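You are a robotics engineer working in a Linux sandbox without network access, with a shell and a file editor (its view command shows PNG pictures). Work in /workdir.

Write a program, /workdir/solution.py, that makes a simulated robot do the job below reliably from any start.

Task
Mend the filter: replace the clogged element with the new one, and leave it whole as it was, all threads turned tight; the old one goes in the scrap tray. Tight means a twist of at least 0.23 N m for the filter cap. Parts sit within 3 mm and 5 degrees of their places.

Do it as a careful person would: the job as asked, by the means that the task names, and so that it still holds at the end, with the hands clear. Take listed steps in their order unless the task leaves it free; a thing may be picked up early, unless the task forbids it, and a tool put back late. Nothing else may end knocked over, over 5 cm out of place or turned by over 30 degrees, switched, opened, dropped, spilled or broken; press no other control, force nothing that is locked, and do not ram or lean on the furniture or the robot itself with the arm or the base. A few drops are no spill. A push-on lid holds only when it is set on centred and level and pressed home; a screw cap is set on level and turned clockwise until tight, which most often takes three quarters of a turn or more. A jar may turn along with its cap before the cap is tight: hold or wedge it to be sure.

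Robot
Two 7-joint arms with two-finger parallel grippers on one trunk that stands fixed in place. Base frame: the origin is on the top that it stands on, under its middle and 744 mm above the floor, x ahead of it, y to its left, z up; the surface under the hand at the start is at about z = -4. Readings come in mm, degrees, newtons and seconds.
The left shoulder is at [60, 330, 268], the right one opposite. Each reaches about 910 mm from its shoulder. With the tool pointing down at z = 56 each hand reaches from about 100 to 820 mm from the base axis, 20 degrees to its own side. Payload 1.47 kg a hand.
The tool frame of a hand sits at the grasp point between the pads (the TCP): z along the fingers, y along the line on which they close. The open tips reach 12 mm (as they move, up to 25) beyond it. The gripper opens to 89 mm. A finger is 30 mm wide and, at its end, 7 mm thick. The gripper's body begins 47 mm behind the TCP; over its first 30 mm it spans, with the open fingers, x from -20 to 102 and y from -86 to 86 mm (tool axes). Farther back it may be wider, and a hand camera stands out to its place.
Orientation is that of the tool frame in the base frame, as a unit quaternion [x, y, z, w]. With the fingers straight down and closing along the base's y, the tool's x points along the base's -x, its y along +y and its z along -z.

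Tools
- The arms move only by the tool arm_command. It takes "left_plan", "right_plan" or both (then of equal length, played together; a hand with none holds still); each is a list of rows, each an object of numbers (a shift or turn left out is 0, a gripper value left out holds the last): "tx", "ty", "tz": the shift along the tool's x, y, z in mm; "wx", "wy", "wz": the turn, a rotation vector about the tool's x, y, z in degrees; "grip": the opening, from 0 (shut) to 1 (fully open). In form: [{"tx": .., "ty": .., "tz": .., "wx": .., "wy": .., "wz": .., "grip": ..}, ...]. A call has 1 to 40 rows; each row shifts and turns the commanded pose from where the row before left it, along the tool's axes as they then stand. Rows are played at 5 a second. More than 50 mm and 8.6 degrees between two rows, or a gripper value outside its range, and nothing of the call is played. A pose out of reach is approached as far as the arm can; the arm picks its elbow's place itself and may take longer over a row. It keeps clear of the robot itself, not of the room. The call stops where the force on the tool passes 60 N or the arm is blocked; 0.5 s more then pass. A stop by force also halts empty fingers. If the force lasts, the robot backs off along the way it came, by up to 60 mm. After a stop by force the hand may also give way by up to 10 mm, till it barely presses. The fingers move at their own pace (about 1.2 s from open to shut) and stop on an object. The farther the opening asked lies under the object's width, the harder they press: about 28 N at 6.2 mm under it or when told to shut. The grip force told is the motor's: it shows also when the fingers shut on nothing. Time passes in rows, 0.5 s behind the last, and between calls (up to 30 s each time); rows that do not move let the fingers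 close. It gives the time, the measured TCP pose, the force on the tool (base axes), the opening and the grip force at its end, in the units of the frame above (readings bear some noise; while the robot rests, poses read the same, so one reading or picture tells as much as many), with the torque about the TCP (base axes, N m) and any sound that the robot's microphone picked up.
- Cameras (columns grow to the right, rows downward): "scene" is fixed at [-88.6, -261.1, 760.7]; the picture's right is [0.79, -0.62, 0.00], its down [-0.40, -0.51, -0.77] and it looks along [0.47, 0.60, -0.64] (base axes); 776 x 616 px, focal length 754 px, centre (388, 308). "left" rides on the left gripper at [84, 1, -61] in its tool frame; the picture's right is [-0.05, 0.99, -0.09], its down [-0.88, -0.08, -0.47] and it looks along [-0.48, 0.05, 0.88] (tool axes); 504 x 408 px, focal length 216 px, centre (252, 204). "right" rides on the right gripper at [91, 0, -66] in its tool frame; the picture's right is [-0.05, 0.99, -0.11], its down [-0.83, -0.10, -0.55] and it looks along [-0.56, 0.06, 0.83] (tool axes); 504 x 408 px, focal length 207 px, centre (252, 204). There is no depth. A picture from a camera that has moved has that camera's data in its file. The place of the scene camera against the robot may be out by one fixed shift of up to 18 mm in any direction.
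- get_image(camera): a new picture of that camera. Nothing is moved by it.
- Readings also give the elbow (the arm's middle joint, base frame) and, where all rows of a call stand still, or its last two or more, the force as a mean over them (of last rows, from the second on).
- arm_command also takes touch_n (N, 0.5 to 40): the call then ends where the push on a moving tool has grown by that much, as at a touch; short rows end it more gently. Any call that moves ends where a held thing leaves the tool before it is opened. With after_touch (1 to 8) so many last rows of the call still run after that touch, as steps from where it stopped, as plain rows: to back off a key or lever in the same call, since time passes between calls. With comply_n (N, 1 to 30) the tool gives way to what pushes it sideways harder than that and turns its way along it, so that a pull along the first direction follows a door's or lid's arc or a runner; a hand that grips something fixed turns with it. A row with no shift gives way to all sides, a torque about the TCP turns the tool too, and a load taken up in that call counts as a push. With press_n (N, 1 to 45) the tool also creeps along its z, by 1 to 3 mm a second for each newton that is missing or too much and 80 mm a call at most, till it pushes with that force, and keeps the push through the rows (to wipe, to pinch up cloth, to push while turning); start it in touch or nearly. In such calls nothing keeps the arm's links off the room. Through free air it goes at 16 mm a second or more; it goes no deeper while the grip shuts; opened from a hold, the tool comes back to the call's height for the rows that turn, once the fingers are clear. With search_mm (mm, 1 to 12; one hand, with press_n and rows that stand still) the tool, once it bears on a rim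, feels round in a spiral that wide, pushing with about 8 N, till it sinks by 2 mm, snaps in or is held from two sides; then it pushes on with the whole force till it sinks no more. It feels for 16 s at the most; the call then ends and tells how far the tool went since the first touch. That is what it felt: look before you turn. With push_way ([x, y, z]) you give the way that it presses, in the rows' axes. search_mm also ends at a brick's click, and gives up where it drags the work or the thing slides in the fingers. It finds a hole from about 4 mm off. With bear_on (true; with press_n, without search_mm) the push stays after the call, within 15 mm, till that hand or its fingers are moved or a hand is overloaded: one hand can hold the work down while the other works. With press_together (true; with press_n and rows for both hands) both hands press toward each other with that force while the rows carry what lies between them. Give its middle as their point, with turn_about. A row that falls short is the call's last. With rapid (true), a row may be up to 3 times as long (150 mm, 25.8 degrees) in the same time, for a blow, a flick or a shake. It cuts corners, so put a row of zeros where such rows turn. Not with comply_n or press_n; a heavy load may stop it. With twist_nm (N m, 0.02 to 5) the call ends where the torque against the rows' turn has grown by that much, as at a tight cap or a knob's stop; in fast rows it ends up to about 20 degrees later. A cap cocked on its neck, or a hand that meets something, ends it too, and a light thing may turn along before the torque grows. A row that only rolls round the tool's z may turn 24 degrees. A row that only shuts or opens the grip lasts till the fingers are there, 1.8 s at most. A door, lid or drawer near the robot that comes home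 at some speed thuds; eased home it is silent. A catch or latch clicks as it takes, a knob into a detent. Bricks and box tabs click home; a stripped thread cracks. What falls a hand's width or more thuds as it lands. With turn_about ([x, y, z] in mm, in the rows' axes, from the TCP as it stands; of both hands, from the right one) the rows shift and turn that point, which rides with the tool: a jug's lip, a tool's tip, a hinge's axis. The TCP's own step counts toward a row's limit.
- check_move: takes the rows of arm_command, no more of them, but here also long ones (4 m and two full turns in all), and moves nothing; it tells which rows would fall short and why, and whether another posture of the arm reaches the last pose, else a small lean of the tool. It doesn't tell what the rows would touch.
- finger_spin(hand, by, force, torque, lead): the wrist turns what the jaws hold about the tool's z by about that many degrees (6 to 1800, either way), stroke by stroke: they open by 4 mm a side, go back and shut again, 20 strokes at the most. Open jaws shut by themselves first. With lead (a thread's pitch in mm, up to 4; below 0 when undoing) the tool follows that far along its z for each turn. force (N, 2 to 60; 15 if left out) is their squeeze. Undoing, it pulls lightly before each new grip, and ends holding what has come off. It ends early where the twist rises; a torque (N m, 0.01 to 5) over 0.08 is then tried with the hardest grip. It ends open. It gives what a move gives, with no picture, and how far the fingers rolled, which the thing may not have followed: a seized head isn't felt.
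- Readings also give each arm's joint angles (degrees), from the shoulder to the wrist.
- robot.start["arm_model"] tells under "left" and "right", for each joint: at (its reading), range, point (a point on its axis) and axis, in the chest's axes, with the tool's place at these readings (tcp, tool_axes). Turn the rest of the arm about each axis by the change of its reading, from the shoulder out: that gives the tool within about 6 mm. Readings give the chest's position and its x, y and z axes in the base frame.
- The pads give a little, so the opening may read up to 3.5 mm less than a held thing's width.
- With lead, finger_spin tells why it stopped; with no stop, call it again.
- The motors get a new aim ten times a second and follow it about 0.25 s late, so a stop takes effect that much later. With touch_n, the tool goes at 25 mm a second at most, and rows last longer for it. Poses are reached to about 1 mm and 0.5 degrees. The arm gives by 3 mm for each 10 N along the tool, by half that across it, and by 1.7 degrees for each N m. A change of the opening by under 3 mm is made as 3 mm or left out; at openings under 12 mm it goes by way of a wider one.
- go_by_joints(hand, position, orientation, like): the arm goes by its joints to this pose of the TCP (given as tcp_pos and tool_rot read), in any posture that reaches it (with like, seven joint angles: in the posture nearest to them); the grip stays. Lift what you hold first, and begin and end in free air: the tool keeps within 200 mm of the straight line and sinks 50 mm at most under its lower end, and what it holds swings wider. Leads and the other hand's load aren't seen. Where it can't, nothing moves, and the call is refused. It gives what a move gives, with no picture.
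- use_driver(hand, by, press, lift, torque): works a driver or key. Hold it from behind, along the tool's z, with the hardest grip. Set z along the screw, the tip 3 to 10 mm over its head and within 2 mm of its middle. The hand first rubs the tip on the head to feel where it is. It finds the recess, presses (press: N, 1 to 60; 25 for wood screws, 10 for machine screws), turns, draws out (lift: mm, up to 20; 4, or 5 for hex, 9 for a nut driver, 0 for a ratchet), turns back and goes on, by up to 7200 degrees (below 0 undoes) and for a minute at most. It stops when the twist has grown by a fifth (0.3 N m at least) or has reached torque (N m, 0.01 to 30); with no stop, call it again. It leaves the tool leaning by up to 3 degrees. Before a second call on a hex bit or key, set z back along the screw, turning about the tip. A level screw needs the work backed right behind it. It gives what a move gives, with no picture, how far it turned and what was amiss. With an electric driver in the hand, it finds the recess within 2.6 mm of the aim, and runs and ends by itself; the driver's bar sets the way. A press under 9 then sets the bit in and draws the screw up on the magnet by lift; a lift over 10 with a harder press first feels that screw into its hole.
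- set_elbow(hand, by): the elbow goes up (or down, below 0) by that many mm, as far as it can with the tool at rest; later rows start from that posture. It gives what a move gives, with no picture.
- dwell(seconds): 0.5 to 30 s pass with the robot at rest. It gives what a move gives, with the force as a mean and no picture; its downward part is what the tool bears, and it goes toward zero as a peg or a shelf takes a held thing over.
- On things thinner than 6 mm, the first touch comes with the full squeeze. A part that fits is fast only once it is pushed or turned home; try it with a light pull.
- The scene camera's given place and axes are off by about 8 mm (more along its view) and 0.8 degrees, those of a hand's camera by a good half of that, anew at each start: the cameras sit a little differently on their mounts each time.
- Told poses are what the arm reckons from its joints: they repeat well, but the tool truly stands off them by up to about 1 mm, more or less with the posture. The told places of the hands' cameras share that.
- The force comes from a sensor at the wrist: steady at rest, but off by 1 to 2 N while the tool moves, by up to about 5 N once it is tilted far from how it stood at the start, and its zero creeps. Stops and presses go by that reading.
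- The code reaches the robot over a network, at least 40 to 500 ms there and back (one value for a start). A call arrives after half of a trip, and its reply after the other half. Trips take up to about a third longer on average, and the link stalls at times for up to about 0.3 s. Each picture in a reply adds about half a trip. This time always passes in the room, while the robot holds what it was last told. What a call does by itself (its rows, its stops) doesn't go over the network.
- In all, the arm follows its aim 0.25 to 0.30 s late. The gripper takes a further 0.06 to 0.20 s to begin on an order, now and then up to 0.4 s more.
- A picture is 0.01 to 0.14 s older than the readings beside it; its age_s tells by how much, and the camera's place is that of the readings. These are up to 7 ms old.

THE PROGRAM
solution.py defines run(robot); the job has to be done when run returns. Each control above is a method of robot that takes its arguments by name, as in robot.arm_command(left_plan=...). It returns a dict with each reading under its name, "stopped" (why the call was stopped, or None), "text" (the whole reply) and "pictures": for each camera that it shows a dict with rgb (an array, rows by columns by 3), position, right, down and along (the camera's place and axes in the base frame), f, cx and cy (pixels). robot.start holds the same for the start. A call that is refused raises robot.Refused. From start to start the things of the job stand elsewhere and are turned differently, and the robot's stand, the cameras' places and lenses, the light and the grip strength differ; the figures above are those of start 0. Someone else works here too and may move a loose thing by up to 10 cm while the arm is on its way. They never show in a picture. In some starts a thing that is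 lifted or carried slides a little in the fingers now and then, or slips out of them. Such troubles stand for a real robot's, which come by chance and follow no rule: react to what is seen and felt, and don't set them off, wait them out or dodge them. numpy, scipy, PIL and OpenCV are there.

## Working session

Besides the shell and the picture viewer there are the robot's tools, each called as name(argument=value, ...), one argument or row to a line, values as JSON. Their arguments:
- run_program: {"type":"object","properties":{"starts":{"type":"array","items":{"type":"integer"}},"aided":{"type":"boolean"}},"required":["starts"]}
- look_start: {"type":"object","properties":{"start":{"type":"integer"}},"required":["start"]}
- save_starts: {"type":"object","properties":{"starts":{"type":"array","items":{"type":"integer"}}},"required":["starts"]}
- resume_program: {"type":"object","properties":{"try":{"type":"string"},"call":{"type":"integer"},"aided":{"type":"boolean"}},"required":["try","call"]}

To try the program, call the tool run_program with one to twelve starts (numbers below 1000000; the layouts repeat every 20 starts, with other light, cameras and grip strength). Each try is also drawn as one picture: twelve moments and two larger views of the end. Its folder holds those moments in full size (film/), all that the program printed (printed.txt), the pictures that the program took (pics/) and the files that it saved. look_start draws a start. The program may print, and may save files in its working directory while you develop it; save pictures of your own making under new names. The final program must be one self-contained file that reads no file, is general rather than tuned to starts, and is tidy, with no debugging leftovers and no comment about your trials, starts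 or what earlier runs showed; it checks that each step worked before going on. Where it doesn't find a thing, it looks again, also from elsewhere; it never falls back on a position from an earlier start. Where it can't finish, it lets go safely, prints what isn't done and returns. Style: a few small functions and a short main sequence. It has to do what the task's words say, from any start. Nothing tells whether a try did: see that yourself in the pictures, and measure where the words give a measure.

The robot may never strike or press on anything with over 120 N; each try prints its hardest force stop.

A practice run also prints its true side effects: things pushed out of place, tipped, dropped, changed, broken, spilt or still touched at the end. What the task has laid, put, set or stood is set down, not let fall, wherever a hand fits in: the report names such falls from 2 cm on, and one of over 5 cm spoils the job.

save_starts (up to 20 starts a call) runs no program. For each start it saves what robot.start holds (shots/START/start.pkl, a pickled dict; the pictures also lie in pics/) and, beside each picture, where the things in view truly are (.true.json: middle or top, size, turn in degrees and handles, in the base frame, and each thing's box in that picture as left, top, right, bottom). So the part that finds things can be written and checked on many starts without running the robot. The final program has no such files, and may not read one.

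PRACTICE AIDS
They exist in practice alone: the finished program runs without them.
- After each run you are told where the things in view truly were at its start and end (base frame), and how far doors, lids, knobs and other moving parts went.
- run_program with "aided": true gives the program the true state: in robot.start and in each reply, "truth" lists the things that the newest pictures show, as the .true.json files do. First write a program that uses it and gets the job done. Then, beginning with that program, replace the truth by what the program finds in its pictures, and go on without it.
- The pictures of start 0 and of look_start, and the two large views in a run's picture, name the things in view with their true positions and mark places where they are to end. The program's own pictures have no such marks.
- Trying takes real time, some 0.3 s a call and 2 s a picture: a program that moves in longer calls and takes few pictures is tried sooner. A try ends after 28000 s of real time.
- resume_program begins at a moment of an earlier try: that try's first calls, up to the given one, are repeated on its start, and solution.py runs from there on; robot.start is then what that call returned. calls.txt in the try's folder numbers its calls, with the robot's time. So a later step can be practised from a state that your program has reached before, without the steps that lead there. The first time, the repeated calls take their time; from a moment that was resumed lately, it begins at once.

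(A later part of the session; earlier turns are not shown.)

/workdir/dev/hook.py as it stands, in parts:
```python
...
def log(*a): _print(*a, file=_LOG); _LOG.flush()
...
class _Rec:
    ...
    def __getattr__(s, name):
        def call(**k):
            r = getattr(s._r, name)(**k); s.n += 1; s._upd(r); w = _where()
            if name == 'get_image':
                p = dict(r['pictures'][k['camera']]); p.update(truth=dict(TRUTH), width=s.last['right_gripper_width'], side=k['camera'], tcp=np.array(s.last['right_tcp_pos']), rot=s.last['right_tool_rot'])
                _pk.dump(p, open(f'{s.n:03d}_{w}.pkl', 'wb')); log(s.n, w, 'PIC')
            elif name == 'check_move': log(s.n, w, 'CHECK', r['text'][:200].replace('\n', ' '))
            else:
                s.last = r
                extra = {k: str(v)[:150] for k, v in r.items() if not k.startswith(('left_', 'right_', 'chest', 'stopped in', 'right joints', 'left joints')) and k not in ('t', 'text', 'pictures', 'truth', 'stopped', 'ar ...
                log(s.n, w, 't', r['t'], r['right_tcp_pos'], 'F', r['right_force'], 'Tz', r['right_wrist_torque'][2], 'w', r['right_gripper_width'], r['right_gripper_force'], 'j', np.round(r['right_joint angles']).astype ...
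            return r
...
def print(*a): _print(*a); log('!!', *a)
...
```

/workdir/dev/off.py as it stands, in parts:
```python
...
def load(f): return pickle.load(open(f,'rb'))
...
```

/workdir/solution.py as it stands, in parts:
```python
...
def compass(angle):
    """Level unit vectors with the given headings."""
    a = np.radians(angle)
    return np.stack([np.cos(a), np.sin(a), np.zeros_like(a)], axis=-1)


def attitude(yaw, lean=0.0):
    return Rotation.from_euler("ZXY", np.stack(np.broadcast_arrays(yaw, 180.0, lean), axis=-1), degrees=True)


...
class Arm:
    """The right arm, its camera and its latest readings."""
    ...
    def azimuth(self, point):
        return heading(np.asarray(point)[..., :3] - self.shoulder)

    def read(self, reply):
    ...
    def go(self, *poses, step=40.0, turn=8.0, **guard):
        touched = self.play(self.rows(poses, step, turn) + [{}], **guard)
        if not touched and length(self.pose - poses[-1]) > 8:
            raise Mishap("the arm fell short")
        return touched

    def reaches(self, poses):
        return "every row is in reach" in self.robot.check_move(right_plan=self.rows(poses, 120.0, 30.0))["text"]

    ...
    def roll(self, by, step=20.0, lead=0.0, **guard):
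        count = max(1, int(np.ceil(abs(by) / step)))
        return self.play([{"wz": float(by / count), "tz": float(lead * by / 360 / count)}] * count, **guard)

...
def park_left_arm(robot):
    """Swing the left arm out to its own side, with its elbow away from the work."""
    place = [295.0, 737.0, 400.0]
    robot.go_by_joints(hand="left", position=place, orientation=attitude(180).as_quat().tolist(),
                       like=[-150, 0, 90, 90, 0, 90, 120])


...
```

```bash
cd /workdir && for s in 0 2 12 33; do echo == $s; grep -E '^(##|!!)' runs/012_start$s/log.txt | uniq -c | cut -c1-190; done
```

```text
== 0
      1 ## feel -4.06
      1 ## feel 149.34
      1 ## agree persist.take_stock.measure_filter cap foot [290.66 159.78  57.48] tilt 0.0 s 0.934 A 0.79 | true ([290.0, 160.0], [57.0, 149.0], 0)
      1 ## stock cap foot [290.66 159.78  57.48] tilt 0.0 s 0.934 top -4.058639865002146 cam [-0.31 -1.2  -5.29  0.38  0.63  0.29] | true ([290.0, 160.0], [57.0, 149.0], 0)
      1 ## stock new element foot [266.75 295.39  -5.02] tilt 16.8 s 0.934 | true ([270.0, 303.0], [-4.0, 68.0], 0)
      1 ## lower 1.14 [0.66 0.37 1.14]
      1 ## agree persist.park.locate cap foot [200.83   9.76  -3.68] tilt 0.5 s 0.934 A 0.92 | true ([200.0, 10.0], [-4.0, 89.0], 0)
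      1 ## located cap foot [200.42   9.94  -4.06] tilt 0.0 s 0.934 | true ([200.0, 10.0], [-4.0, 89.0], 0)
      1 ## agree persist.park.locate retainer foot [290.6  159.59 114.12] tilt 0.6 s 0.934 A 0.97 | true ([290.0, 160.0], [115.0, 127.0], 0)
      1 ## located retainer foot [290.59 159.58 113.57] tilt 0.0 s 0.934 | true ([290.0, 160.0], [115.0, 127.0], 0)
      1 ## lower -1.07 [ 1.78  0.45 -1.07]
      1 ## agree persist.park.locate retainer foot [ 360.94 -149.58   -4.48] tilt 0.3 s 0.934 A 0.95 | true ([361.0, -149.0], [-4.0, 8.0], 0)
      1 ## located retainer foot [ 360.93 -149.53   -4.06] tilt 0.0 s 0.934 | true ([361.0, -149.0], [-4.0, 8.0], 0)
      1 ## agree persist.park.locate strainer foot [290.77 159.66 103.31] tilt 0.3 s 0.934 A 0.83 | true ([291.0, 160.0], [103.0, 119.0], 0)
      1 ## located strainer foot [290.74 159.76 102.37] tilt 0.0 s 0.934 | true ([291.0, 160.0], [103.0, 119.0], 0)
      1 ## lower -1.07 [ 0.23  0.81 -1.07]
      1 ## agree persist.park.locate strainer foot [ 460.31 -129.26   -4.32] tilt 0.3 s 0.934 A 0.88 | true ([460.0, -129.0], [-4.0, 12.0], 0)
      1 ## located strainer foot [ 460.24 -129.29   -4.06] tilt 0.0 s 0.934 | true ([460.0, -129.0], [-4.0, 12.0], 0)
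      1 ## agree persist.scrap.locate clogged element foot [290.75 159.56  36.05] tilt 0.2 s 0.934 A 0.80 | true ([290.0, 160.0], [35.0, 108.0], 0)
      1 ## located clogged element foot [290.63 159.77  35.15] tilt 0.0 s 0.934 | true ([290.0, 160.0], [35.0, 108.0], 0)
      1 ## lower -0.49 [ 1.02  0.76 -0.49]
      1 ## agree persist.scrap.locate clogged element foot [380.96  25.85   0.49] tilt 0.1 s 0.934 A 0.75 | true ([381.0, 26.0], [0.0, 72.0], 0)
      1 ## located clogged element foot [381.05  25.8    0.49] tilt 0.0 s 0.934 | true ([381.0, 26.0], [0.0, 72.0], 0)
      1 ## agree persist.install.locate new element foot [270.35 301.85  -5.06] tilt 10.7 s 0.934 A 0.30 | true ([270.0, 303.0], [-4.0, 68.0], 0)
     14 !! Trying again: the arm fell short
      1 !! Not done: fit the new element; refit the strainer; refit the retainer; set the cap on; screw the cap tight
== 2
      1 ## feel -4.96
      1 ## feel 166.64
      1 ## agree persist.take_stock.measure_filter cap foot [240.86  88.34  63.46] tilt 0.0 s 1.049 A 0.84 | true ([240.0, 88.0], [62.0, 166.0], 0)
      1 ## stock cap foot [240.86  88.34  63.46] tilt 0.0 s 1.049 top -4.958639865002144 cam [-0.49  0.09  1.14  0.25  0.01  0.31] | true ([240.0, 88.0], [62.0, 166.0], 0)
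      1 ## stock new element foot [255.11 212.78   2.33] tilt 9.2 s 1.049 | true ([248.0, 217.0], [-6.0, 75.0], 0)
      1 ## lower 0.62 [0.02 0.46 0.62]
      1 ## agree persist.park.locate cap foot [340.83 -69.18  -4.67] tilt 0.1 s 1.049 A 0.86 | true ([340.0, -69.0], [-6.0, 98.0], 0)
      1 ## located cap foot [340.86 -69.29  -4.96] tilt 0.0 s 1.049 | true ([340.0, -69.0], [-6.0, 98.0], 0)
      1 ## agree persist.park.locate retainer foot [240.96  88.04 127.41] tilt 0.6 s 1.049 A 0.97 | true ([240.0, 88.0], [127.0, 141.0], 0)
      1 ## located retainer foot [240.89  88.04 127.16] tilt 0.0 s 1.049 | true ([240.0, 88.0], [127.0, 141.0], 0)
      1 !! Trying again: stopped in row 22 (right hand): the held thing left the tool; the commanded pose is now the measured one
      1 ## agree persist.park.locate retainer foot [ 389.3  -371.17    7.94] tilt 178.0 s 1.049 A 0.80 | true ([390.0, -371.0], [-6.0, 8.0], 180)
      1 ## located retainer foot [ 389.3  -371.17    7.94] tilt 178.0 s 1.049 | true ([390.0, -371.0], [-6.0, 8.0], 180)
     27 !! Trying again: there is no pose in reach
      1 !! Not done: take off the retainer; take off the strainer; put the clogged element in the scrap tray; fit the new element; refit the strainer; refit the retainer; set the cap on; scr
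== 12
      1 ## feel -7.16
      1 !! Trying again: a surface isn't where it seemed to be
      1 ## feel -7.16
      1 ## feel 145.44
      1 ## agree persist.take_stock.measure_filter cap foot [250.33 159.52  52.25] tilt 0.0 s 0.947 A 0.87 | true ([250.0, 160.0], [52.0, 145.0], 0)
      1 ## stock cap foot [250.33 159.52  52.25] tilt 0.0 s 0.947 top -7.158639865002144 cam [-0.36 -2.48  1.38  0.16 -0.11  0.15] | true ([250.0, 160.0], [52.0, 145.0], 0)
      1 ## stock new element foot [239.65 334.74   1.29] tilt 8.3 s 0.947 | true ([237.0, 343.0], [-7.0, 66.0], 0)
      1 ## lower 0.51 [0.19 0.86 0.51]
      1 ## agree persist.park.locate cap foot [320.36  10.23  -6.55] tilt 0.2 s 0.947 A 0.93 | true ([320.0, 11.0], [-7.0, 87.0], 0)
      1 ## located cap foot [320.28  10.3   -7.16] tilt 0.0 s 0.947 | true ([320.0, 11.0], [-7.0, 87.0], 0)
      1 ## agree persist.park.locate retainer foot [250.18 159.6  112.61] tilt 0.4 s 0.947 A 0.96 | true ([250.0, 160.0], [113.0, 125.0], 0)
      1 ## located retainer foot [250.13 159.58 112.18] tilt 0.0 s 0.947 | true ([250.0, 160.0], [113.0, 125.0], 0)
      1 ## lower 0.03 [-0.59 -0.02  0.03]
      1 ## agree persist.park.locate retainer foot [ 380.16 -110.34   -6.92] tilt 0.9 s 0.947 A 0.96 | true ([380.0, -110.0], [-7.0, 5.0], 0)
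      1 ## located retainer foot [ 380.1  -110.29   -7.16] tilt 0.0 s 0.947 | true ([380.0, -110.0], [-7.0, 5.0], 0)
      1 ## agree persist.park.locate strainer foot [250.81 159.46 101.07] tilt 0.2 s 0.947 A 0.90 | true ([250.0, 160.0], [101.0, 117.0], 0)
      1 ## located strainer foot [250.77 159.47 100.81] tilt 0.0 s 0.947 | true ([250.0, 160.0], [101.0, 117.0], 0)
      1 ## lower -0.03 [ 0.35 -0.17 -0.03]
      1 ## agree persist.park.locate strainer foot [ 481.   -130.83   -6.38] tilt 1.6 s 0.947 A 0.87 | true ([480.0, -130.0], [-7.0, 9.0], 0)
      1 ## located strainer foot [ 480.58 -130.46   -7.16] tilt 0.0 s 0.947 | true ([480.0, -130.0], [-7.0, 9.0], 0)
      1 ## agree persist.scrap.locate clogged element foot [250.44 159.4   33.25] tilt 0.2 s 0.947 A 0.80 | true ([250.0, 160.0], [33.0, 106.0], 0)
      1 ## located clogged element foot [250.31 159.62  32.62] tilt 0.0 s 0.947 | true ([250.0, 160.0], [33.0, 106.0], 0)
      1 ## lower 0.08 [0.31 0.33 0.08]
      1 ## agree persist.scrap.locate clogged element foot [140.74  39.86  -2.72] tilt 0.3 s 0.947 A 0.75 | true ([140.0, 41.0], [-3.0, 70.0], 0)
      1 ## located clogged element foot [140.57  40.14  -2.72] tilt 0.0 s 0.947 | true ([140.0, 41.0], [-3.0, 70.0], 0)
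     14 !! Trying again: there is no pose in reach
      1 !! Not done: fit the new element; refit the strainer; refit the retainer; set the cap on; screw the cap tight
== 33
      1 ## feel -1.66
      1 ## feel 162.04
      1 ## agree persist.take_stock.measure_filter cap foot [242.48  19.73  63.11] tilt 0.0 s 1.005 A 0.78 | true ([243.0, 20.0], [63.0, 163.0], 0)
      1 ## stock cap foot [242.48  19.73  63.11] tilt 0.0 s 1.005 top -1.6586398650021437 cam [ 0.68 -1.16  3.85 -0.37 -0.08  0.67] | true ([243.0, 20.0], [63.0, 163.0], 0)
      1 ## stock new element foot [178.21 120.77   6.76] tilt 1.6 s 1.005 | true ([178.0, 124.0], [-1.0, 77.0], 0)
      1 ## lower 2.27 [-0.3   0.53  2.27]
      1 ## agree persist.park.locate cap foot [279.67 190.25  -1.32] tilt 0.0 s 1.005 A 0.86 | true ([280.0, 191.0], [-1.0, 99.0], 0)
      1 ## located cap foot [279.68 190.26  -1.66] tilt 0.0 s 1.005 | true ([280.0, 191.0], [-1.0, 99.0], 0)
      1 ## agree persist.park.locate retainer foot [242.17  19.81 126.19] tilt 2.5 s 1.005 A 0.95 | true ([243.0, 20.0], [127.0, 140.0], 0)
      1 ## located retainer foot [242.53  19.55 125.03] tilt 0.0 s 1.005 | true ([243.0, 20.0], [127.0, 140.0], 0)
      1 ## lower -0.71 [ 0.45  0.86 -0.71]
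      1 ## agree persist.park.locate retainer foot [ 441.16 -189.14   -1.5 ] tilt 1.0 s 1.005 A 0.96 | true ([441.0, -189.0], [-1.0, 12.0], 0)
      1 ## located retainer foot [ 441.15 -189.02   -1.66] tilt 0.0 s 1.005 | true ([441.0, -189.0], [-1.0, 12.0], 0)
      1 ## agree persist.park.locate strainer foot [242.24  19.38 113.87] tilt 0.7 s 1.005 A 0.88 | true ([242.0, 20.0], [114.0, 132.0], 0)
      1 ## located strainer foot [242.19  19.35 112.96] tilt 0.0 s 1.005 | true ([242.0, 20.0], [114.0, 132.0], 0)
      1 ## lower -0.48 [ 0.44  0.08 -0.48]
      1 ## agree persist.park.locate strainer foot [ 420.72 -289.72   -0.94] tilt 0.3 s 1.005 A 0.91 | true ([421.0, -290.0], [-1.0, 16.0], 0)
      1 ## located strainer foot [ 420.66 -289.61   -1.66] tilt 0.0 s 1.005 | true ([421.0, -290.0], [-1.0, 16.0], 0)
      1 ## agree persist.scrap.locate clogged element foot [241.87  20.17  41.86] tilt 0.5 s 1.005 A 0.77 | true ([242.0, 20.0], [41.0, 119.0], 0)
      1 ## located clogged element foot [242.14  19.61  40.57] tilt 0.0 s 1.005 | true ([242.0, 20.0], [41.0, 119.0], 0)
     14 !! Trying again: there is no pose in reach
      1 ## lower -0.58 [ 0.84  0.23 -0.58]
      1 !! Not done: put the clogged element in the scrap tray; fit the new element; refit the strainer; refit the retainer; set the cap on; screw the cap tight
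```

```bash
cd /workdir && grep -m1 -B6 -A5 'fell short' runs/012_start0/log.txt | cut -c1-330; echo; grep -m1 -B3 -A8 'Trying' runs/012_start2/log.txt | cut -c1-330; echo;  grep -m1 -B5 'surface' runs/012_start12/log.txt | cut -c1-330; echo; grep -m1 -B15 'no pose' runs/012_start12/log.txt | cut -c1-330 | head -8; echo;  grep -m1 -B15 'no pose' runs/012_start33/log.txt | cut -c1-330 | head -8
```

```text
262 locate.inspect.approach t 431.1 [259.8, 275.6, 143.1] F [0.0, -0.8, -0.4] Tz 0.0 w 88.8 0.1 j [-70, -36, 134, 98, 36, 45, -22]  
263 locate.inspect.approach t 435.5 [269.5, 304.5, 146.7] F [0.0, -0.7, -0.1] Tz -0.01 w 88.8 0.0 j [-91, -48, 150, 65, 23, 72, -131]  
264 locate.inspect.grip t 436.3 [269.5, 304.5, 146.6] F [0.0, -0.7, -0.1] Tz 0.0 w 88.8 0.0 j [-91, -48, 150, 65, 23, 72, -131]  
265 install.locate.inspect PIC
## agree persist.install.locate new element foot [270.35 301.85  -5.06] tilt 10.7 s 0.934 A 0.30 | true ([270.0, 303.0], [-4.0, 68.0], 0)
266 locate.survey.rise t 438.6 [269.3, 304.1, 286.6] F [0.2, -0.8, -0.2] Tz -0.01 w 88.8 0.1 j [-102, -56, 152, 24, 23, 102, -125]  {'right hand out of reach, approached as far as the arm can': 'row 7 (row 7: the arm is stretched; short by 21.0 mm and 0.0 degrees)'}
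!! Trying again: the arm fell short
267 persist.regain.grip t 439.4 [269.0, 303.4, 286.6] F [0.0, -0.9, -0.2] Tz -0.01 w 88.8 0.0 j [-102, -57, 152, 22, 24, 103, -125]  
268 locate.survey.rise t 440.3 [269.0, 302.4, 289.9] F [0.1, -0.7, -0.4] Tz -0.01 w 88.8 0.0 j [-103, -56, 155, 24, 20, 102, -124]  {'right hand out of reach, approached as far as the arm can': 'row 1 (row 1: the arm is stretched; short by 19.0 mm and 0.0 degrees)'}
!! Trying again: the arm fell short
269 persist.regain.grip t 441.1 [268.9, 302.4, 290.4] F [-0.1, -0.8, -0.4] Tz 0.0 w 88.8 0.0 j [-103, -56, 155, 24, 20, 102, -124]  
270 locate.survey.rise t 441.9 [268.9, 300.7, 293.9] F [-0.1, -0.8, -0.4] Tz -0.01 w 88.8 0.1 j [-103, -56, 156, 23, 20, 103, -124]  {'right hand out of reach, approached as far as the arm can': 'row 1 (row 1: the arm is stretched; short by 18.0 mm and 0.0 degrees)'}

132 set_aside.approach.reaches CHECK every row is in reach
133 park.set_aside.approach t 231.7 [239.4, 86.1, 307.0] F [-0.2, 0.2, -0.1] Tz 0.01 w 37.5 26.8 j [-64, -42, 98, 78, 36, 118, -14]  
134 park.set_aside.approach t 236.6 [418.1, -349.6, 306.0] F [0.4, 0.1, 1.2] Tz 0.0 w 23.2 0.7 j [-91, -18, 78, 105, 12, 104, -14] stopped in row 22 (right hand): the held thing left the tool {'heard': 'thud'}
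!! Trying again: stopped in row 22 (right hand): the held thing left the tool; the commanded pose is now the measured one
135 regain.grips.grip t 237.4 [418.1, -349.6, 305.9] F [0.6, -0.2, 0.9] Tz -0.01 w 0.0 21.0 j [-91, -18, 78, 105, 12, 104, -14]  
136 persist.regain.grip t 238.8 [418.1, -349.6, 305.9] F [0.6, 0.1, 1.1] Tz 0.01 w 13.9 0.0 j [-91, -18, 78, 105, 12, 104, -14]  
137 locate.survey.rise t 240.4 [418.1, -350.1, 400.5] F [0.5, 0.1, 0.8] Tz 0.0 w 13.9 0.0 j [-101, -13, 86, 86, 8, 119, -12]  
138 park.locate.survey t 245.5 [477.0, -135.7, 400.7] F [0.6, 0.1, 0.5] Tz 0.01 w 13.9 0.0 j [-30, 15, 60, 77, 1, 105, -126]  
139 locate.survey.grip t 247.4 [477.0, -135.9, 400.5] F [0.5, -0.1, 0.5] Tz 0.0 w 88.7 0.0 j [-30, 15, 60, 77, 1, 104, -126]  
140 park.locate.survey PIC
141 park.locate.survey t 249.5 [318.5, -184.6, 399.7] F [0.6, 0.1, 0.4] Tz 0.0 w 88.7 0.1 j [-36, -36, 36, 111, 25, 110, -160]  
142 locate.survey.grip t 250.4 [318.6, -184.6, 399.7] F [0.6, 0.1, 0.3] Tz 0.01 w 88.7 0.1 j [-36, -36, 36, 111, 25, 110, -160]  

25 measure_filter.feel.approach t 47.4 [360.1, 50.4, 147.3] F [-0.3, 0.3, 0.1] Tz 0.0 w 88.7 0.0 j [44, 8, 8, 121, -1, 51, 91]  
26 measure_filter.feel.approach t 51.6 [250.2, 154.8, 212.3] F [-0.2, 0.2, 0.2] Tz 0.0 w 88.7 0.1 j [46, 11, 25, 107, -5, 63, 4]  
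27 measure_filter.feel.grip t 53.6 [250.2, 154.8, 212.3] F [-0.3, 0.4, 0.1] Tz 0.0 w 0.0 22.5 j [46, 11, 25, 107, -5, 63, 4]  
28 take_stock.measure_filter.feel t 54.6 [249.1, 154.2, 213.1] F [-0.2, 0.2, -0.2] Tz -0.01 w 0.0 22.8 j [46, 11, 25, 107, -5, 63, 4]  
29 measure_filter.feel.rise t 60.9 [249.5, 154.2, 172.6] F [-0.3, 0.3, 0.0] Tz -0.01 w 0.0 22.7 j [46, 14, 24, 110, -7, 57, 5]  
!! Trying again: a surface isn't where it seemed to be

285 scrap.locate.inspect PIC
## agree persist.scrap.locate clogged element foot [140.74  39.86  -2.72] tilt 0.3 s 0.947 A 0.75 | true ([140.0, 41.0], [-3.0, 70.0], 0)
## located clogged element foot [140.57  40.14  -2.72] tilt 0.0 s 0.947 | true ([140.0, 41.0], [-3.0, 70.0], 0)
286 inspect.approach.reaches CHECK right hand would fall short: row 5, 6, 7 (row 5: the arm would meet the other arm; short by 84.0 mm and 9.0 degrees; no clear posture reaches the last pose from here)
287 inspect.approach.reaches CHECK right hand would fall short: row 5, 6 (row 5: the arm is stretched; short by 15.0 mm and 1.0 degrees; another posture of the arm reaches the last pose)
288 inspect.approach.reaches CHECK right hand would fall short: row 5, 6, 7 (row 5: the arm is stretched; short by 15.0 mm and 1.0 degrees; another posture of the arm reaches the last pose)
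289 inspect.approach.reaches CHECK right hand would fall short: row 5, 6 (row 5: the arm is stretched; short by 15.0 mm and 1.0 degrees; another posture of the arm reaches the last pose)
290 inspect.approach.reaches CHECK right hand would fall short: row 5, 6, 7 (row 5: the arm would meet the other arm; short by 61.0 mm and 7.0 degrees; no clear posture reaches the last pose from here)

223 scrap.pick.close_on t 402.7 [242.4, 19.4, 125.0] F [-0.1, -0.5, 0.3] Tz 0.01 w 74.8 0.1 j [158, 38, -99, 138, 45, 59, -34]  
224 scrap.pick.close_on t 405.0 [242.9, 18.8, 106.4] F [0.1, -0.2, -0.1] Tz 0.02 w 74.8 0.2 j [155, 37, -95, 139, 47, 55, -36]  
225 close_on.grips.grip t 407.3 [243.0, 19.0, 106.5] F [0.0, -0.6, 0.4] Tz 0.01 w 54.4 27.8 j [155, 37, -95, 139, 47, 56, -35]  
226 carry_to.approach.reaches CHECK right hand would fall short: row 10 (row 10: joint 1, 2 at its end (1 is at the shoulder); short by 76.0 mm and 0.0 degrees; another posture of the arm reaches the last pose)
227 carry_to.approach.reaches CHECK right hand would fall short: row 8 (row 8: joint 1, 2 at its end (1 is at the shoulder); short by 76.0 mm and 0.0 degrees; another posture of the arm reaches the last pose)
228 carry_to.approach.reaches CHECK right hand would fall short: row 9 (row 9: joint 1, 2 at its end (1 is at the shoulder); short by 76.0 mm and 0.0 degrees; another posture of the arm reaches the last pose)
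229 carry_to.approach.reaches CHECK right hand would fall short: row 9 (row 9: joint 1, 2 at its end (1 is at the shoulder); short by 76.0 mm and 0.0 degrees; another posture of the arm reaches the last pose)
230 carry_to.approach.reaches CHECK right hand would fall short: row 10 (row 10: joint 1, 2 at its end (1 is at the shoulder); short by 76.0 mm and 0.0 degrees; another posture of the arm reaches the last pose)
```

```bash
cd /workdir && cat > dev/jt.sh <<'E'
grep -E ' t [0-9.]+ \[' runs/$1/log.txt | grep -v '\.grip ' | sed -E 's/ F \[.*\] Tz.* j / /; s/ t [0-9.]+//; s/\.[0-9]+//g' | cut -c1-140
E
bash dev/jt.sh 012_start33 | awk 'NR<200' | cut -c1-110 | awk 'NR%1==0' | head -110; python - <<'E'
import pickle,numpy as np
s=pickle.load(open('runs/012_start33/start.pk','rb'))
for k,v in s['arm_model']['right'].items(): print(k,np.round(v,2).tolist())
E
```

```text
1 park_left_arm [372, -120, 438] [55, -16, -16, 98, -5, 98, -142]  
2 take_stock.survey.rise [372, -120, 438] [55, -16, -16, 98, -5, 98, -142]  
3 persist.take_stock.survey [485, -159, 399] [45, 3, -27, 85, 6, 98, -133]  
6 persist.take_stock.survey [342, -173, 400] [47, -22, -20, 108, 4, 102, -130]  
9 persist.take_stock.survey [331, 17, 399] [56, -1, -7, 89, 5, 97, -132]  
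12 persist.take_stock.survey [313, 141, 390] [63, 21, -7, 62, 9, 103, -133]  
16 take_stock.feel.approach [313, 141, 390] [63, 21, -7, 62, 9, 103, -133]  
17 take_stock.feel.approach [280, 168, 54] [92, 31, -28, 110, 20, 45, -13]  
19 persist.take_stock.feel [280, 169, 44] [91, 32, -27, 110, 21, 43, -14]  
20 take_stock.feel.rise [280, 170, 22] [90, 35, -26, 109, 22, 41, -14] stopped in row 17 (right hand): the for
21 take_stock.feel.rise [280, 170, 52] [91, 31, -27, 109, 19, 44, -13]  
24 measure_filter.feel.approach [280, 169, 152] [92, 21, -29, 105, 12, 57, -8]  
25 measure_filter.feel.approach [248, 19, 212] [96, -15, -33, 133, -9, 60, 7]  
27 take_stock.measure_filter.feel [247, 19, 212] [96, -16, -32, 133, -10, 60, 8]  
28 measure_filter.feel.rise [247, 19, 186] [96, -13, -33, 136, -9, 55, 7] stopped in row 20 (right hand): the 
29 measure_filter.feel.rise [247, 19, 216] [95, -16, -31, 133, -10, 61, 8]  
32 persist.take_stock.measure_filter [247, 19, 292] [79, -17, -16, 123, -4, 73, 124]  
35 persist.take_stock.measure_filter [250, 15, 206] [77, -13, -15, 134, -4, 59, 122]  
38 persist.take_stock.measure_filter [200, 96, 218] [81, -3, -9, 122, 0, 61, 130]  
41 persist.take_stock.measure_filter [204, -60, 216] [106, -41, -38, 147, -25, 70, 23]  
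44 persist.take_stock.measure_filter [250, 24, 207] [116, -19, -51, 132, -16, 61, 13]  
47 persist.take_stock.measure_filter [247, 19, 292] [116, -24, -46, 122, -17, 76, 15]  
50 persist.take_stock.measure_filter [247, 19, 292] [141, -42, -60, 120, -35, 85, -89]  
53 persist.take_stock.measure_filter [338, 22, 257] [145, -42, -74, 115, -40, 81, -98]  
56 persist.take_stock.measure_filter [242, 18, 206] [142, -42, -67, 132, -40, 73, -86]  
59 unscrew.take_head.approach [242, 18, 206] [142, -42, -67, 132, -40, 73, -86]  
60 unscrew.take_head.approach [242, 20, 197] [99, -15, -34, 135, -10, 58, 129]  
62 unscrew.take_head.close_on [242, 19, 195] [99, -15, -35, 135, -10, 58, 128]  
63 unscrew.take_head.close_on [242, 20, 176] [99, -13, -35, 137, -9, 54, 127]  
65 unscrew.turn_cap.roll [243, 19, 179] [142, -38, -71, 134, -40, 67, -89]  
66 persist.unscrew.rise [243, 19, 179] [142, -38, -71, 134, -40, 67, -89] stopped in row 3 (right hand): the f
68 unscrew.take_head.roll [242, 20, 179] [98, -14, -35, 137, -9, 54, 127]  
69 persist.unscrew.take_head [242, 18, 180] [98, -14, -35, 137, -9, 55, 127]  
71 unscrew.turn_cap.roll [242, 19, 182] [140, -37, -69, 134, -38, 66, -90]  
72 persist.unscrew.rise [242, 19, 182] [140, -37, -69, 134, -38, 66, -90] stopped in row 3 (right hand): the f
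74 unscrew.take_head.roll [242, 19, 182] [98, -14, -34, 137, -10, 55, 128]  
75 persist.unscrew.take_head [242, 19, 182] [98, -14, -35, 136, -9, 55, 127]  
77 unscrew.turn_cap.roll [242, 19, 184] [139, -35, -69, 134, -36, 65, -91]  
78 persist.unscrew.rise [242, 19, 184] [139, -35, -69, 134, -36, 65, -91] stopped in row 3 (right hand): the f
80 unscrew.take_head.roll [242, 19, 184] [97, -13, -33, 136, -8, 56, 127]  
81 persist.unscrew.take_head [242, 19, 184] [97, -14, -33, 136, -9, 55, 127]  
83 unscrew.turn_cap.roll [242, 19, 187] [138, -35, -68, 134, -36, 66, -91]  
84 persist.unscrew.rise [242, 19, 196] [138, -35, -67, 133, -35, 67, -92]  
86 park.set_aside.approach [242, 19, 262] [136, -37, -59, 125, -32, 78, -93]  
87 park.set_aside.approach [279, 189, 262] [100, 21, -40, 89, 13, 75, -9]  
90 set_aside.set_down.lower [279, 189, 133] [98, 28, -36, 102, 20, 56, -13]  
91 set_aside.set_down.lower [279, 190, 114] [97, 30, -35, 102, 20, 54, -13] stopped in row 13 (right hand): th
93 set_aside.set_down.release [279, 190, 154] [98, 26, -36, 100, 17, 59, -11]  
95 locate.inspect.approach [279, 190, 154] [98, 26, -36, 100, 17, 59, -11]  
96 locate.inspect.approach [279, 190, 167] [114, 34, -58, 98, 31, 65, 100]  
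100 locate.inspect.approach [280, 190, 167] [113, 34, -57, 98, 31, 66, 100]  
101 locate.inspect.approach [279, 190, 167] [97, 25, -35, 99, 16, 61, -11]  
105 locate.inspect.approach [279, 190, 167] [97, 25, -35, 99, 16, 61, -11]  
106 locate.inspect.approach [279, 190, 167] [81, 22, -16, 100, 7, 59, -124]  
110 locate.inspect.approach [279, 190, 167] [81, 22, -16, 99, 6, 60, -124]  
111 locate.inspect.approach [242, 19, 217] [84, -14, -20, 133, -6, 61, -115]  
115 locate.inspect.approach [242, 19, 217] [84, -14, -20, 133, -6, 61, -115]  
116 locate.inspect.approach [242, 19, 219] [70, -14, -7, 133, -2, 60, 2]  
120 locate.inspect.approach [242, 19, 219] [70, -14, -7, 133, -2, 60, 2]  
121 locate.inspect.approach [242, 20, 217] [57, -14, 5, 133, 1, 61, 119]  
125 park.pick.approach [242, 20, 217] [57, -14, 5, 133, 1, 61, 119]  
126 park.pick.approach [242, 25, 165] [82, -18, -23, 149, 2, 34, -34]  
128 park.pick.close_on [242, 22, 172] [82, -19, -23, 149, 2, 36, -34]  
129 park.pick.close_on [241, 25, 154] [83, -16, -23, 150, 3, 33, -35]  
132 park.set_aside.approach [241, 25, 328] [82, -28, -19, 129, -2, 64, -28]  
133 park.set_aside.approach [446, -189, 328] [46, -26, -20, 128, -16, 64, 28]  
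136 set_aside.set_down.lower [444, -189, 129] [45, -11, -25, 151, -18, 26, 30]  
137 set_aside.set_down.lower [444, -189, 49] [45, 4, -25, 153, -11, 8, 26]  
138 set_aside.set_down.lower [446, -188, 48] [45, 5, -25, 153, -13, 9, 28]  
139 set_aside.set_down.lower [446, -188, 27] [42, 10, -21, 153, -6, 4, 23] stopped in row 15 (right hand): the
141 set_aside.set_down.release [441, -189, 66] [47, 0, -27, 154, -18, 13, 31]  
143 locate.inspect.approach [441, -189, 66] [47, 0, -27, 154, -16, 12, 30]  
144 locate.inspect.approach [439, -188, 90] [45, 1, -25, 141, 1, 38, 120]  
148 locate.inspect.approach [440, -188, 261] [48, -15, -25, 125, -6, 68, 126]  
149 locate.inspect.approach [440, -189, 260] [64, -18, -40, 125, -12, 69, 10]  
153 locate.inspect.approach [440, -188, 261] [64, -18, -39, 125, -12, 69, 10]  
154 locate.inspect.approach [440, -189, 260] [89, -29, -58, 125, -26, 73, -98]  
158 locate.inspect.approach [440, -189, 325] [88, -29, -53, 115, -23, 83, -99]  
159 locate.inspect.approach [242, 19, 326] [108, -22, -38, 117, -13, 80, -108]  
163 locate.inspect.approach [242, 19, 326] [108, -22, -38, 117, -13, 80, -108]  
164 locate.inspect.approach [242, 19, 204] [91, -14, -27, 134, -8, 59, 6]  
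168 locate.inspect.approach [242, 19, 204] [91, -14, -27, 134, -8, 59, 6]  
169 locate.inspect.approach [242, 19, 204] [78, -14, -14, 135, -4, 58, 123]  
173 park.pick.approach [242, 19, 204] [78, -14, -14, 135, -4, 58, 123]  
174 park.pick.approach [241, 19, 148] [85, -9, -22, 140, -4, 49, 33]  
176 park.pick.close_on [241, 19, 156] [85, -10, -22, 139, -5, 50, 34]  
177 park.pick.close_on [242, 18, 139] [84, -8, -22, 141, -4, 46, 33]  
180 park.set_aside.approach [242, 18, 264] [85, -17, -20, 127, -6, 69, 35]  
181 park.set_aside.approach [420, -289, 265] [62, -34, -45, 132, -24, 75, 22]  
184 set_aside.set_down.lower [420, -290, 69] [78, -10, -73, 150, -17, 34, 13]  
185 set_aside.set_down.lower [420, -290, 44] [86, 6, -78, 151, 14, 28, -10]  
186 set_aside.set_down.lower [420, -289, 24] [72, 13, -62, 150, 27, 26, -19] stopped in row 13 (right hand): t
188 set_aside.set_down.release [419, -289, 64] [112, 8, -103, 150, 15, 32, -11]  
190 locate.inspect.approach [419, -289, 64] [112, 8, -103, 150, 15, 32, -11]  
191 locate.inspect.approach [421, -290, 89] [105, 39, -98, 146, 51, 54, 82]  
195 locate.inspect.approach [421, -290, 90] [105, 39, -98, 146, 50, 54, 82]  
196 locate.inspect.approach [420, -290, 90] [119, 16, -111, 149, 24, 40, -18]  
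200 locate.inspect.approach [420, -290, 89] [119, 16, -111, 149, 24, 40, -18]  
201 locate.inspect.approach [420, -289, 90] [138, 10, -131, 150, 12, 37, -129]  
205 locate.inspect.approach [420, -289, 280] [144, 29, -145, 130, 17, 74, -136]  
206 locate.inspect.approach [242, 20, 279] [164, 40, -120, 122, 35, 83, -151]  
210 locate.inspect.approach [243, 19, 279] [164, 40, -120, 122, 35, 83, -151]  
211 locate.inspect.approach [243, 19, 193] [152, 64, -110, 130, 57, 87, -45]  
215 locate.inspect.approach [243, 19, 193] [152, 63, -111, 131, 57, 87, -46]  
216 locate.inspect.approach [241, 19, 192] [152, 64, -110, 130, 57, 87, 75]  
220 scrap.pick.approach [241, 19, 192] [152, 64, -110, 130, 57, 87, 74]  
221 scrap.pick.approach [242, 20, 147] [160, 39, -104, 137, 44, 62, -33]  
223 scrap.pick.close_on [242, 19, 125] [158, 38, -99, 138, 45, 59, -34]  
224 scrap.pick.close_on [242, 18, 106] [155, 37, -95, 139, 47, 55, -36]  
409 withdraw.set_aside.approach [241, 18, 375] [158, 43, -125, 107, 34, 99, -32]  
at [54.57, -16.51, -16.16, 98.18, -4.59, 97.82, -141.53]
range [[-175.0, 175.0], [-116.0, 118.0], [-175.0, 175.0], [-3.0, 181.0], [-175.0, 175.0], [-95.0, 178.0], [-175.0, 175.0]]
point [[60.0, -330.0, 0.0], [60.0, -330.0, 0.0], [11.7, -397.8, 281.0], [51.7, -366.9, 295.3], [313.3, -167.2, 417.7], [313.3, -167.2, 417.7], [372.7, -120.1, 320.5]]
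axis [[0.0, 0.0, 1.0], [-0.81, 0.58, 0.0], [-0.16, -0.23, 0.96], [-0.63, 0.77, 0.08], [0.78, 0.62, 0.13], [-0.62, 0.78, -0.0], [-0.0, -0.0, -1.0]]Traceback (most recent call last):
  File "<stdin>", line 3, in <module>
    return _wrapfunc(a, 'round', decimals=decimals, out=out)
    return _wrapit(obj, method, *args, **kwds)
    result = getattr(arr, method)(*args, **kwds)
numpy._core._exceptions._UFuncOutputCastingError: Cannot cast ufunc 'multiply' output from dtype('float64') to dtype('bool') with casting rule 'same_kind'
```

```bash
cd /workdir && cat > dev/e7.py <<'E'
def run(robot):
    arm = Arm(robot)
    park_left_arm(robot)
    def J(): return np.array(robot.last['right_joint angles'])
    def joints(pose):
        az = arm.azimuth(pose)
        try:
            r = robot.go_by_joints(hand='right', position=list(map(float,pose[:3])), orientation=attitude(*pose[3:]).as_quat().tolist(), like=[float(az), float(J()[1]), 0, float(J()[3]), 0, float(J()[5]), float(az - pose[3])])
            arm.read(r); log('   elbow', r['right_elbow'], 'err', arm.pose - pose)
        except robot.Refused as e: log('REFUSED', e)
    def elbow(by=200):
        r = robot.set_elbow(hand='right', by=by); arm.read(r); log('   elbow', r['right_elbow'], r['text'][-200:].replace('\n', ' '))
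    def P(x, y, z, yaw, lean=0): return np.array([x, y, z, arm.azimuth([x, y, z]) + yaw, lean], float)
    joints(P(243, 20, 380, 0))
    joints(P(243, 20, 260, -120))
    joints(P(243, 20, 260, 120))
    joints(P(243, 20, 260, -120))
    arm.roll(-240)
    elbow(); elbow()
    joints(arm.pose)
    arm.roll(240)
    elbow()
    joints(arm.pose)
    joints(P(290, 120, 260, -120))
    arm.roll(-240)
    elbow()
    joints(arm.pose)
    arm.go(P(420, -290, 260, 0)); arm.go(P(420, -290, 40, 0)); arm.go(P(420, -290, 40, 120)); elbow(); joints(arm.pose); arm.go(P(420, -290, 260, 0)); joints(P(300, -30, 260, 0))
    for yaw, lean in ((0, 0), (90, 0), (135, 0), (0, -15), (0, -25), (135, 15), (135, 30), (0, 15), (0, 30), (0, 45), (135, -25)):
        joints(P(300, -30, 260, yaw, lean))
        for z in (20, 60, 150, 250):
            ok = []
            for r in (140, 170, 200, 230, 260) if np.cos(np.radians(yaw)) * lean <= 0 else ():
                p = arm.shoulder + compass(65) * r
                if arm.reaches([P(p[0], p[1], max(z, 150), yaw, lean), P(p[0], p[1], z, yaw, lean)]): ok.append(r); break
            for r in (860, 830, 800, 770, 740, 720, 700, 680)[4 * (lean == 0):] if np.cos(np.radians(yaw)) * lean >= 0 else ():
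                p = arm.shoulder + compass(60) * r
                if arm.reaches([P(p[0], p[1], z, yaw, lean)]): ok.append(r); break
            log('@@', yaw, lean, z, ok)
E
cat src/*.py dev/e7.py dev/hook.py > solution.py; python - <<'E'
import pickle,glob,numpy as np
for f in sorted(glob.glob('shots/*/start.pkl')):
    s=pickle.load(open(f,'rb')); print(f[6:9],s['right_tcp_pos'],s['left_tcp_pos'],np.round(s['right_joint angles']))
E
```

```text
0/s [384.8, 73.3, 373.8] [435.4, 478.9, 406.9] [  48.    9.    4.   82.   -1.   89. -128.]
1/s [378.4, -99.1, 419.0] [322.2, 223.4, 424.5] [  44.  -14.   -7.  100.   -2.   94. -142.]
10/ [346.2, -183.2, 427.7] [361.8, 152.6, 335.8] [  67.  -31.  -26.  109.  -13.  100. -138.]
11/ [363.4, -146.5, 372.5] [352.6, 171.9, 426.7] [  58.  -25.  -20.  116.   -8.   88. -140.]
12/ [392.0, 10.1, 419.1] [322.2, 420.9, 410.5] [  40.    2.    6.   82.   -0.   95. -134.]
13/ [353.9, -169.9, 406.6] [354.7, 165.8, 382.7] [  65.  -29.  -25.  112.  -12.   95. -138.]
14/ [318.8, 29.9, 395.8] [347.6, 436.0, 364.3] [  50.   -5.    4.   95.    0.   90. -126.]
15/ [317.7, 39.0, 377.2] [390.0, 499.0, 396.8] [  50.   -5.    4.   98.    0.   87. -125.]
16/ [391.1, -26.7, 408.7] [306.9, 243.2, 426.5] [  35.   -4.    7.   91.    0.   92. -138.]
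17/ [381.6, -89.5, 370.0] [292.7, 260.3, 430.5] [  45.  -14.   -7.  108.   -2.   86. -142.]
18/ [369.3, -127.3, 345.3] [355.6, 164.1, 390.6] [  57.  -22.  -19.  118.   -7.   83. -140.]
19/ [372.5, -120.5, 410.7] [327.2, 216.1, 402.4] [  56.  -18.  -18.  104.   -6.   93. -141.]
2/s [318.6, -32.0, 409.7] [322.5, 220.9, 448.2] [  44.  -14.    4.  102.    1.   92. -132.]
3/s [405.9, -304.0, 376.3] [391.7, 7.3, 439.4] [  79.  -46.  -46.  114.  -31.  100. -142.]
4/s [318.3, 35.4, 420.2] [409.5, 514.2, 386.9] [  32.   -3.   21.   89.    1.   94. -126.]
5/s [362.3, -149.6, 371.7] [343.3, 188.2, 432.8] [  61.  -26.  -22.  116.  -10.   88. -139.]
6/s [460.8, -41.2, 354.9] [349.3, 303.5, 367.0] [  29.    3.    7.   92.   -0.   84. -144.]
7/s [380.7, -92.0, 357.6] [327.6, 215.4, 381.8] [  48.  -15.  -10.  111.   -3.   84. -141.]
8/s [362.3, -149.4, 408.5] [351.0, 173.3, 409.9] [  60.  -24.  -21.  109.   -9.   94. -140.]
9/s [315.8, 53.2, 403.1] [357.5, 484.2, 410.8] [  52.   -2.    4.   90.    0.   92. -124.]
```

run_program(
  starts=[33],
  aided=true,
)

```text
start 33: the program ran to its end; ended at 122 s after 152 calls; force stops 0; side effects: none; picture: runs/013_start33/film.png
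truly, at the start (base frame, mm): new element middle [178.0, 124.0, 38.0], turned 15.0 degrees; filter cap middle [243.0, 20.0, 113.0], turned 31.0 degrees; diesel scrap top [118.0, -168.0, 3.0], turned -94.0 degrees; leaflet middle [523.0, 116.0, 130.0], turned -107.0 degrees
truly, at the end (base frame, mm): new element middle [178.0, 124.0, 38.0], turned 15.0 degrees; filter cap middle [243.0, 20.0, 113.0], turned 31.0 degrees; leaflet middle [523.0, 116.0, 130.0], turned -107.0 degrees; scrap tray middle [118.0, -168.0, 12.0], turned -94.0 degrees
```

```bash
cd /workdir && grep -v CHECK runs/013_start33/log.txt | sed -E 's/ F \[.*\] Tz.* j / /' | cut -c1-170 | awk '/^@@/{printf "%s ",$0;next}{print}'; grep CHECK runs/013_start33/log.txt | grep -oE '\(row [0-9]+: [^;]*' | cut -d: -f2 | sort | uniq -c
```

```text
1 park_left_arm t 5.9 [372.3, -120.3, 438.5] [55, -16, -16, 98, -5, 98, -142]  
2 joints t 9.6 [242.6, 20.0, 380.3] [57, -15, 4, 108, 1, 88, -1]  
   elbow [42.1, -350.0, 564.0] err [-0.4   0.    0.3   0.17 -0.12]
3 joints t 12.9 [242.8, 20.3, 259.6] [48, -16, 13, 128, 4, 68, 117]  
   elbow [30.8, -344.0, 564.0] err [-0.2   0.3  -0.4  -0.21  0.06]
4 joints t 18.5 [243.1, 19.8, 260.1] [62, -15, 0, 128, 0, 68, -120]  
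   elbow [47.1, -354.0, 564.1] err [ 0.1  -0.2   0.1   0.23  0.23]
5 joints t 24.1 [242.8, 19.9, 259.8] [58, -15, 4, 128, 1, 68, 119]  
   elbow [43.0, -352.1, 564.2] err [-0.2  -0.1  -0.2  -0.05  0.1 ]
6 roll t 27.3 [243.7, 19.9, 260.5] [89, -17, -24, 127, -7, 68, -114]  
7 elbow t 28.4 [243.6, 20.0, 260.5] [89, -17, -24, 127, -7, 68, -114]  {'right hand out of reach, approached as far as the arm can': 'row 1'}
   elbow [81.0, -370.1, 562.1] 8] right_elbow: [81.0, -370.1, 562.1] right hand out of reach, approached as far as the arm can: row 1 chest position: [0.1, 0.0, 267.8] ch
8 elbow t 29.5 [243.6, 20.0, 260.5] [89, -17, -24, 127, -7, 68, -114]  {'right hand out of reach, approached as far as the arm can': 'row 1'}
   elbow [81.0, -370.1, 562.1] 8] right_elbow: [81.0, -370.1, 562.1] right hand out of reach, approached as far as the arm can: row 1 chest position: [0.1, 0.0, 267.8] ch
9 joints t 31.0 [243.4, 20.2, 260.7] [62, -15, 0, 128, 0, 68, -120]  
   elbow [46.9, -353.9, 564.1] err [-0.2   0.2   0.2  -0.11 -0.  ]
10 roll t 34.2 [243.5, 19.9, 260.5] [29, -18, 30, 127, 10, 69, 112]  
11 elbow t 35.3 [243.6, 19.9, 260.5] [29, -18, 29, 127, 10, 69, 111]  {'right hand out of reach, approached as far as the arm can': 'row 1'}
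   elbow [6.9, -330.1, 560.9] .4] right_elbow: [6.9, -330.1, 560.9] right hand out of reach, approached as far as the arm can: row 1 chest position: [0.1, 0.0, 267.8] che
12 joints t 36.9 [243.4, 20.2, 260.1] [59, -15, 3, 128, 1, 68, 119]  
   elbow [44.0, -351.9, 564.1] err [-0.2   0.3  -0.4  -0.16  0.05]
13 joints t 38.5 [290.0, 119.8, 259.6] [68, 6, -6, 105, 1, 70, 119]  
   elbow [94.9, -256.0, 554.0] err [ 0.   -0.2  -0.4  -0.07 -0.15]
14 roll t 41.6 [290.5, 119.6, 259.8] [54, 6, 10, 105, -1, 70, -120]  
15 elbow t 42.7 [290.2, 120.0, 259.7] [54, 6, 10, 105, -1, 70, -119]  {'right hand out of reach, approached as far as the arm can': 'row 1'}
   elbow [101.1, -259.0, 554.0] ] right_elbow: [101.1, -259.0, 554.0] right hand out of reach, approached as far as the arm can: row 1 chest position: [0.1, 0.0, 267.8] c
16 joints t 43.8 [290.2, 120.0, 259.7] [63, 6, 0, 105, 0, 70, -120]  
   elbow [97.0, -257.0, 554.1] err [0. 0. 0. 0. 0.]
17  t 49.4 [420.2, -290.2, 259.6] [22, -23, -14, 133, -6, 69, 5]  
18  t 51.6 [419.7, -289.6, 39.1] [25, 2, -18, 151, 2, 26, -2]  
19  t 55.7 [419.8, -289.7, 40.9] [19, 2, -12, 151, 1, 26, -120]  
20 elbow t 56.8 [419.9, -289.7, 40.9] [19, 2, -12, 151, 1, 26, -120]  {'right hand out of reach, approached as far as the arm can': 'row 1'}
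   elbow [122.1, -321.1, 558.8] ] right_elbow: [122.1, -321.1, 558.8] right hand out of reach, approached as far as the arm can: row 1 chest position: [0.1, 0.0, 267.8] c
21 joints t 58.1 [419.9, -289.7, 40.9] [19, 2, -12, 151, 1, 26, -120]  
   elbow [122.1, -321.1, 558.8] err [0. 0. 0. 0. 0.]
22  t 62.3 [420.0, -290.1, 260.4] [5, -22, 1, 134, 0, 68, 0]  
23 joints t 64.2 [299.6, -29.2, 259.9] [48, -18, 3, 130, 1, 68, -1]  
   elbow [33.0, -357.0, 563.1] err [-0.4   0.8  -0.1  -0.07  0.  ]
24 joints t 65.3 [299.9, -29.7, 259.7] [48, -18, 3, 130, 1, 68, -1]  
   elbow [33.0, -357.0, 563.1] err [-0.1   0.3  -0.3  -0.17  0.  ]
@@ 0 0 20 [200, 720] @@ 0 0 60 [170, 720] @@ 0 0 150 [140, 700] @@ 0 0 250 [140, 680] 43 joints t 72.9 [299.9, -29.7, 259.5] [52, -18, 0, 130, 0, 68, -90]  
   elbow [36.0, -360.0, 563.0] err [-0.1   0.3  -0.5  -0.03  0.25]
@@ 90 0 20 [200, 720] @@ 90 0 60 [170, 720] @@ 90 0 150 [170, 700] @@ 90 0 250 [140, 680] 63 joints t 79.9 [300.4, -30.1, 260.1] [53, -18, -1, 130, 0, 68, -134]  
   elbow [38.0, -361.0, 563.2] err [ 0.4  -0.1   0.1  -0.04  0.01]
@@ 135 0 20 [200, 720] @@ 135 0 60 [170, 720] @@ 135 0 150 [140, 700] @@ 135 0 250 [140, 680] 82 joints t 88.4 [299.7, -30.2, 259.3] [45, -5, 6, 116, 1, 84, -1]  
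   elbow [73.8, -308.1, 565.0] err [-0.3  -0.2  -0.7  -0.12  0.24]
@@ 0 -15 20 [140] @@ 0 -15 60 [140] @@ 0 -15 150 [140] @@ 0 -15 250 [140] 87 joints t 90.7 [300.4, -29.3, 260.1] [45, 4, 7, 106, 0, 95, 0]  
   elbow [106.0, -276.1, 557.0] err [ 0.4   0.7   0.1  -0.08  0.22]
@@ 0 -25 20 [140] @@ 0 -25 60 [140] @@ 0 -25 150 [140] @@ 0 -25 250 [140] 92 joints t 95.5 [299.9, -30.2, 259.9] [56, -8, -9, 120, 8, 80, -142]  
   elbow [71.0, -327.9, 564.9] err [-0.1  -0.2  -0.1   0.   -0.04]
@@ 135 15 20 [140] @@ 135 15 60 [140] @@ 135 15 150 [140] @@ 135 15 250 [140] 97 joints t 98.0 [300.0, -29.7, 259.9] [53, 2, -12, 109, 17, 94, -149]  
   elbow [106.0, -287.0, 559.0] err [ 0.    0.3  -0.1   0.04 -0.07]
@@ 135 30 20 [140] @@ 135 30 60 [140] @@ 135 30 150 [140] @@ 135 30 250 [140] 102 joints t 102.7 [299.9, -30.0, 259.9] [18, -34, 29, 143, 22, 54, -17]  
   elbow [-67.0, -342.8, 537.2] err [-0.1   0.   -0.1  -0.19  0.01]
@@ 0 15 20 [770] @@ 0 15 60 [770] @@ 0 15 150 [770] @@ 0 15 250 [740] 120 joints t 108.7 [300.2, -30.3, 260.3] [36, -40, 16, 157, 20, 34, -15]  
   elbow [-71.9, -406.1, 524.0] err [ 0.2  -0.3   0.3   0.22  0.24]
@@ 0 30 20 [830] @@ 0 30 60 [830] @@ 0 30 150 [830] @@ 0 30 250 [800] 130 joints t 112.6 [300.7, -30.1, 259.5] [46, -45, 10, 169, 20, 11, -14]  
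   elbow [-64.8, -444.8, 512.1] err [ 0.7  -0.1  -0.5  -0.16  0.11]
@@ 0 45 20 [860] @@ 0 45 60 [860] @@ 0 45 150 [860] @@ 0 45 250 [860] 135 joints t 116.9 [300.2, -29.9, 259.8] [26, -34, 31, 146, -2, 48, -130]  
   elbow [-67.1, -362.0, 534.8] err [ 0.2   0.1  -0.2  -0.03  0.25]
@@ 135 -25 20 [770] @@ 135 -25 60 [770] @@ 135 -25 150 [770] @@ 135 -25 250 [740]       7  joint 2, 4 at its end (1 is at the shoulder)
     52  the arm is stretched
      3  the arm would meet the robot's body
```

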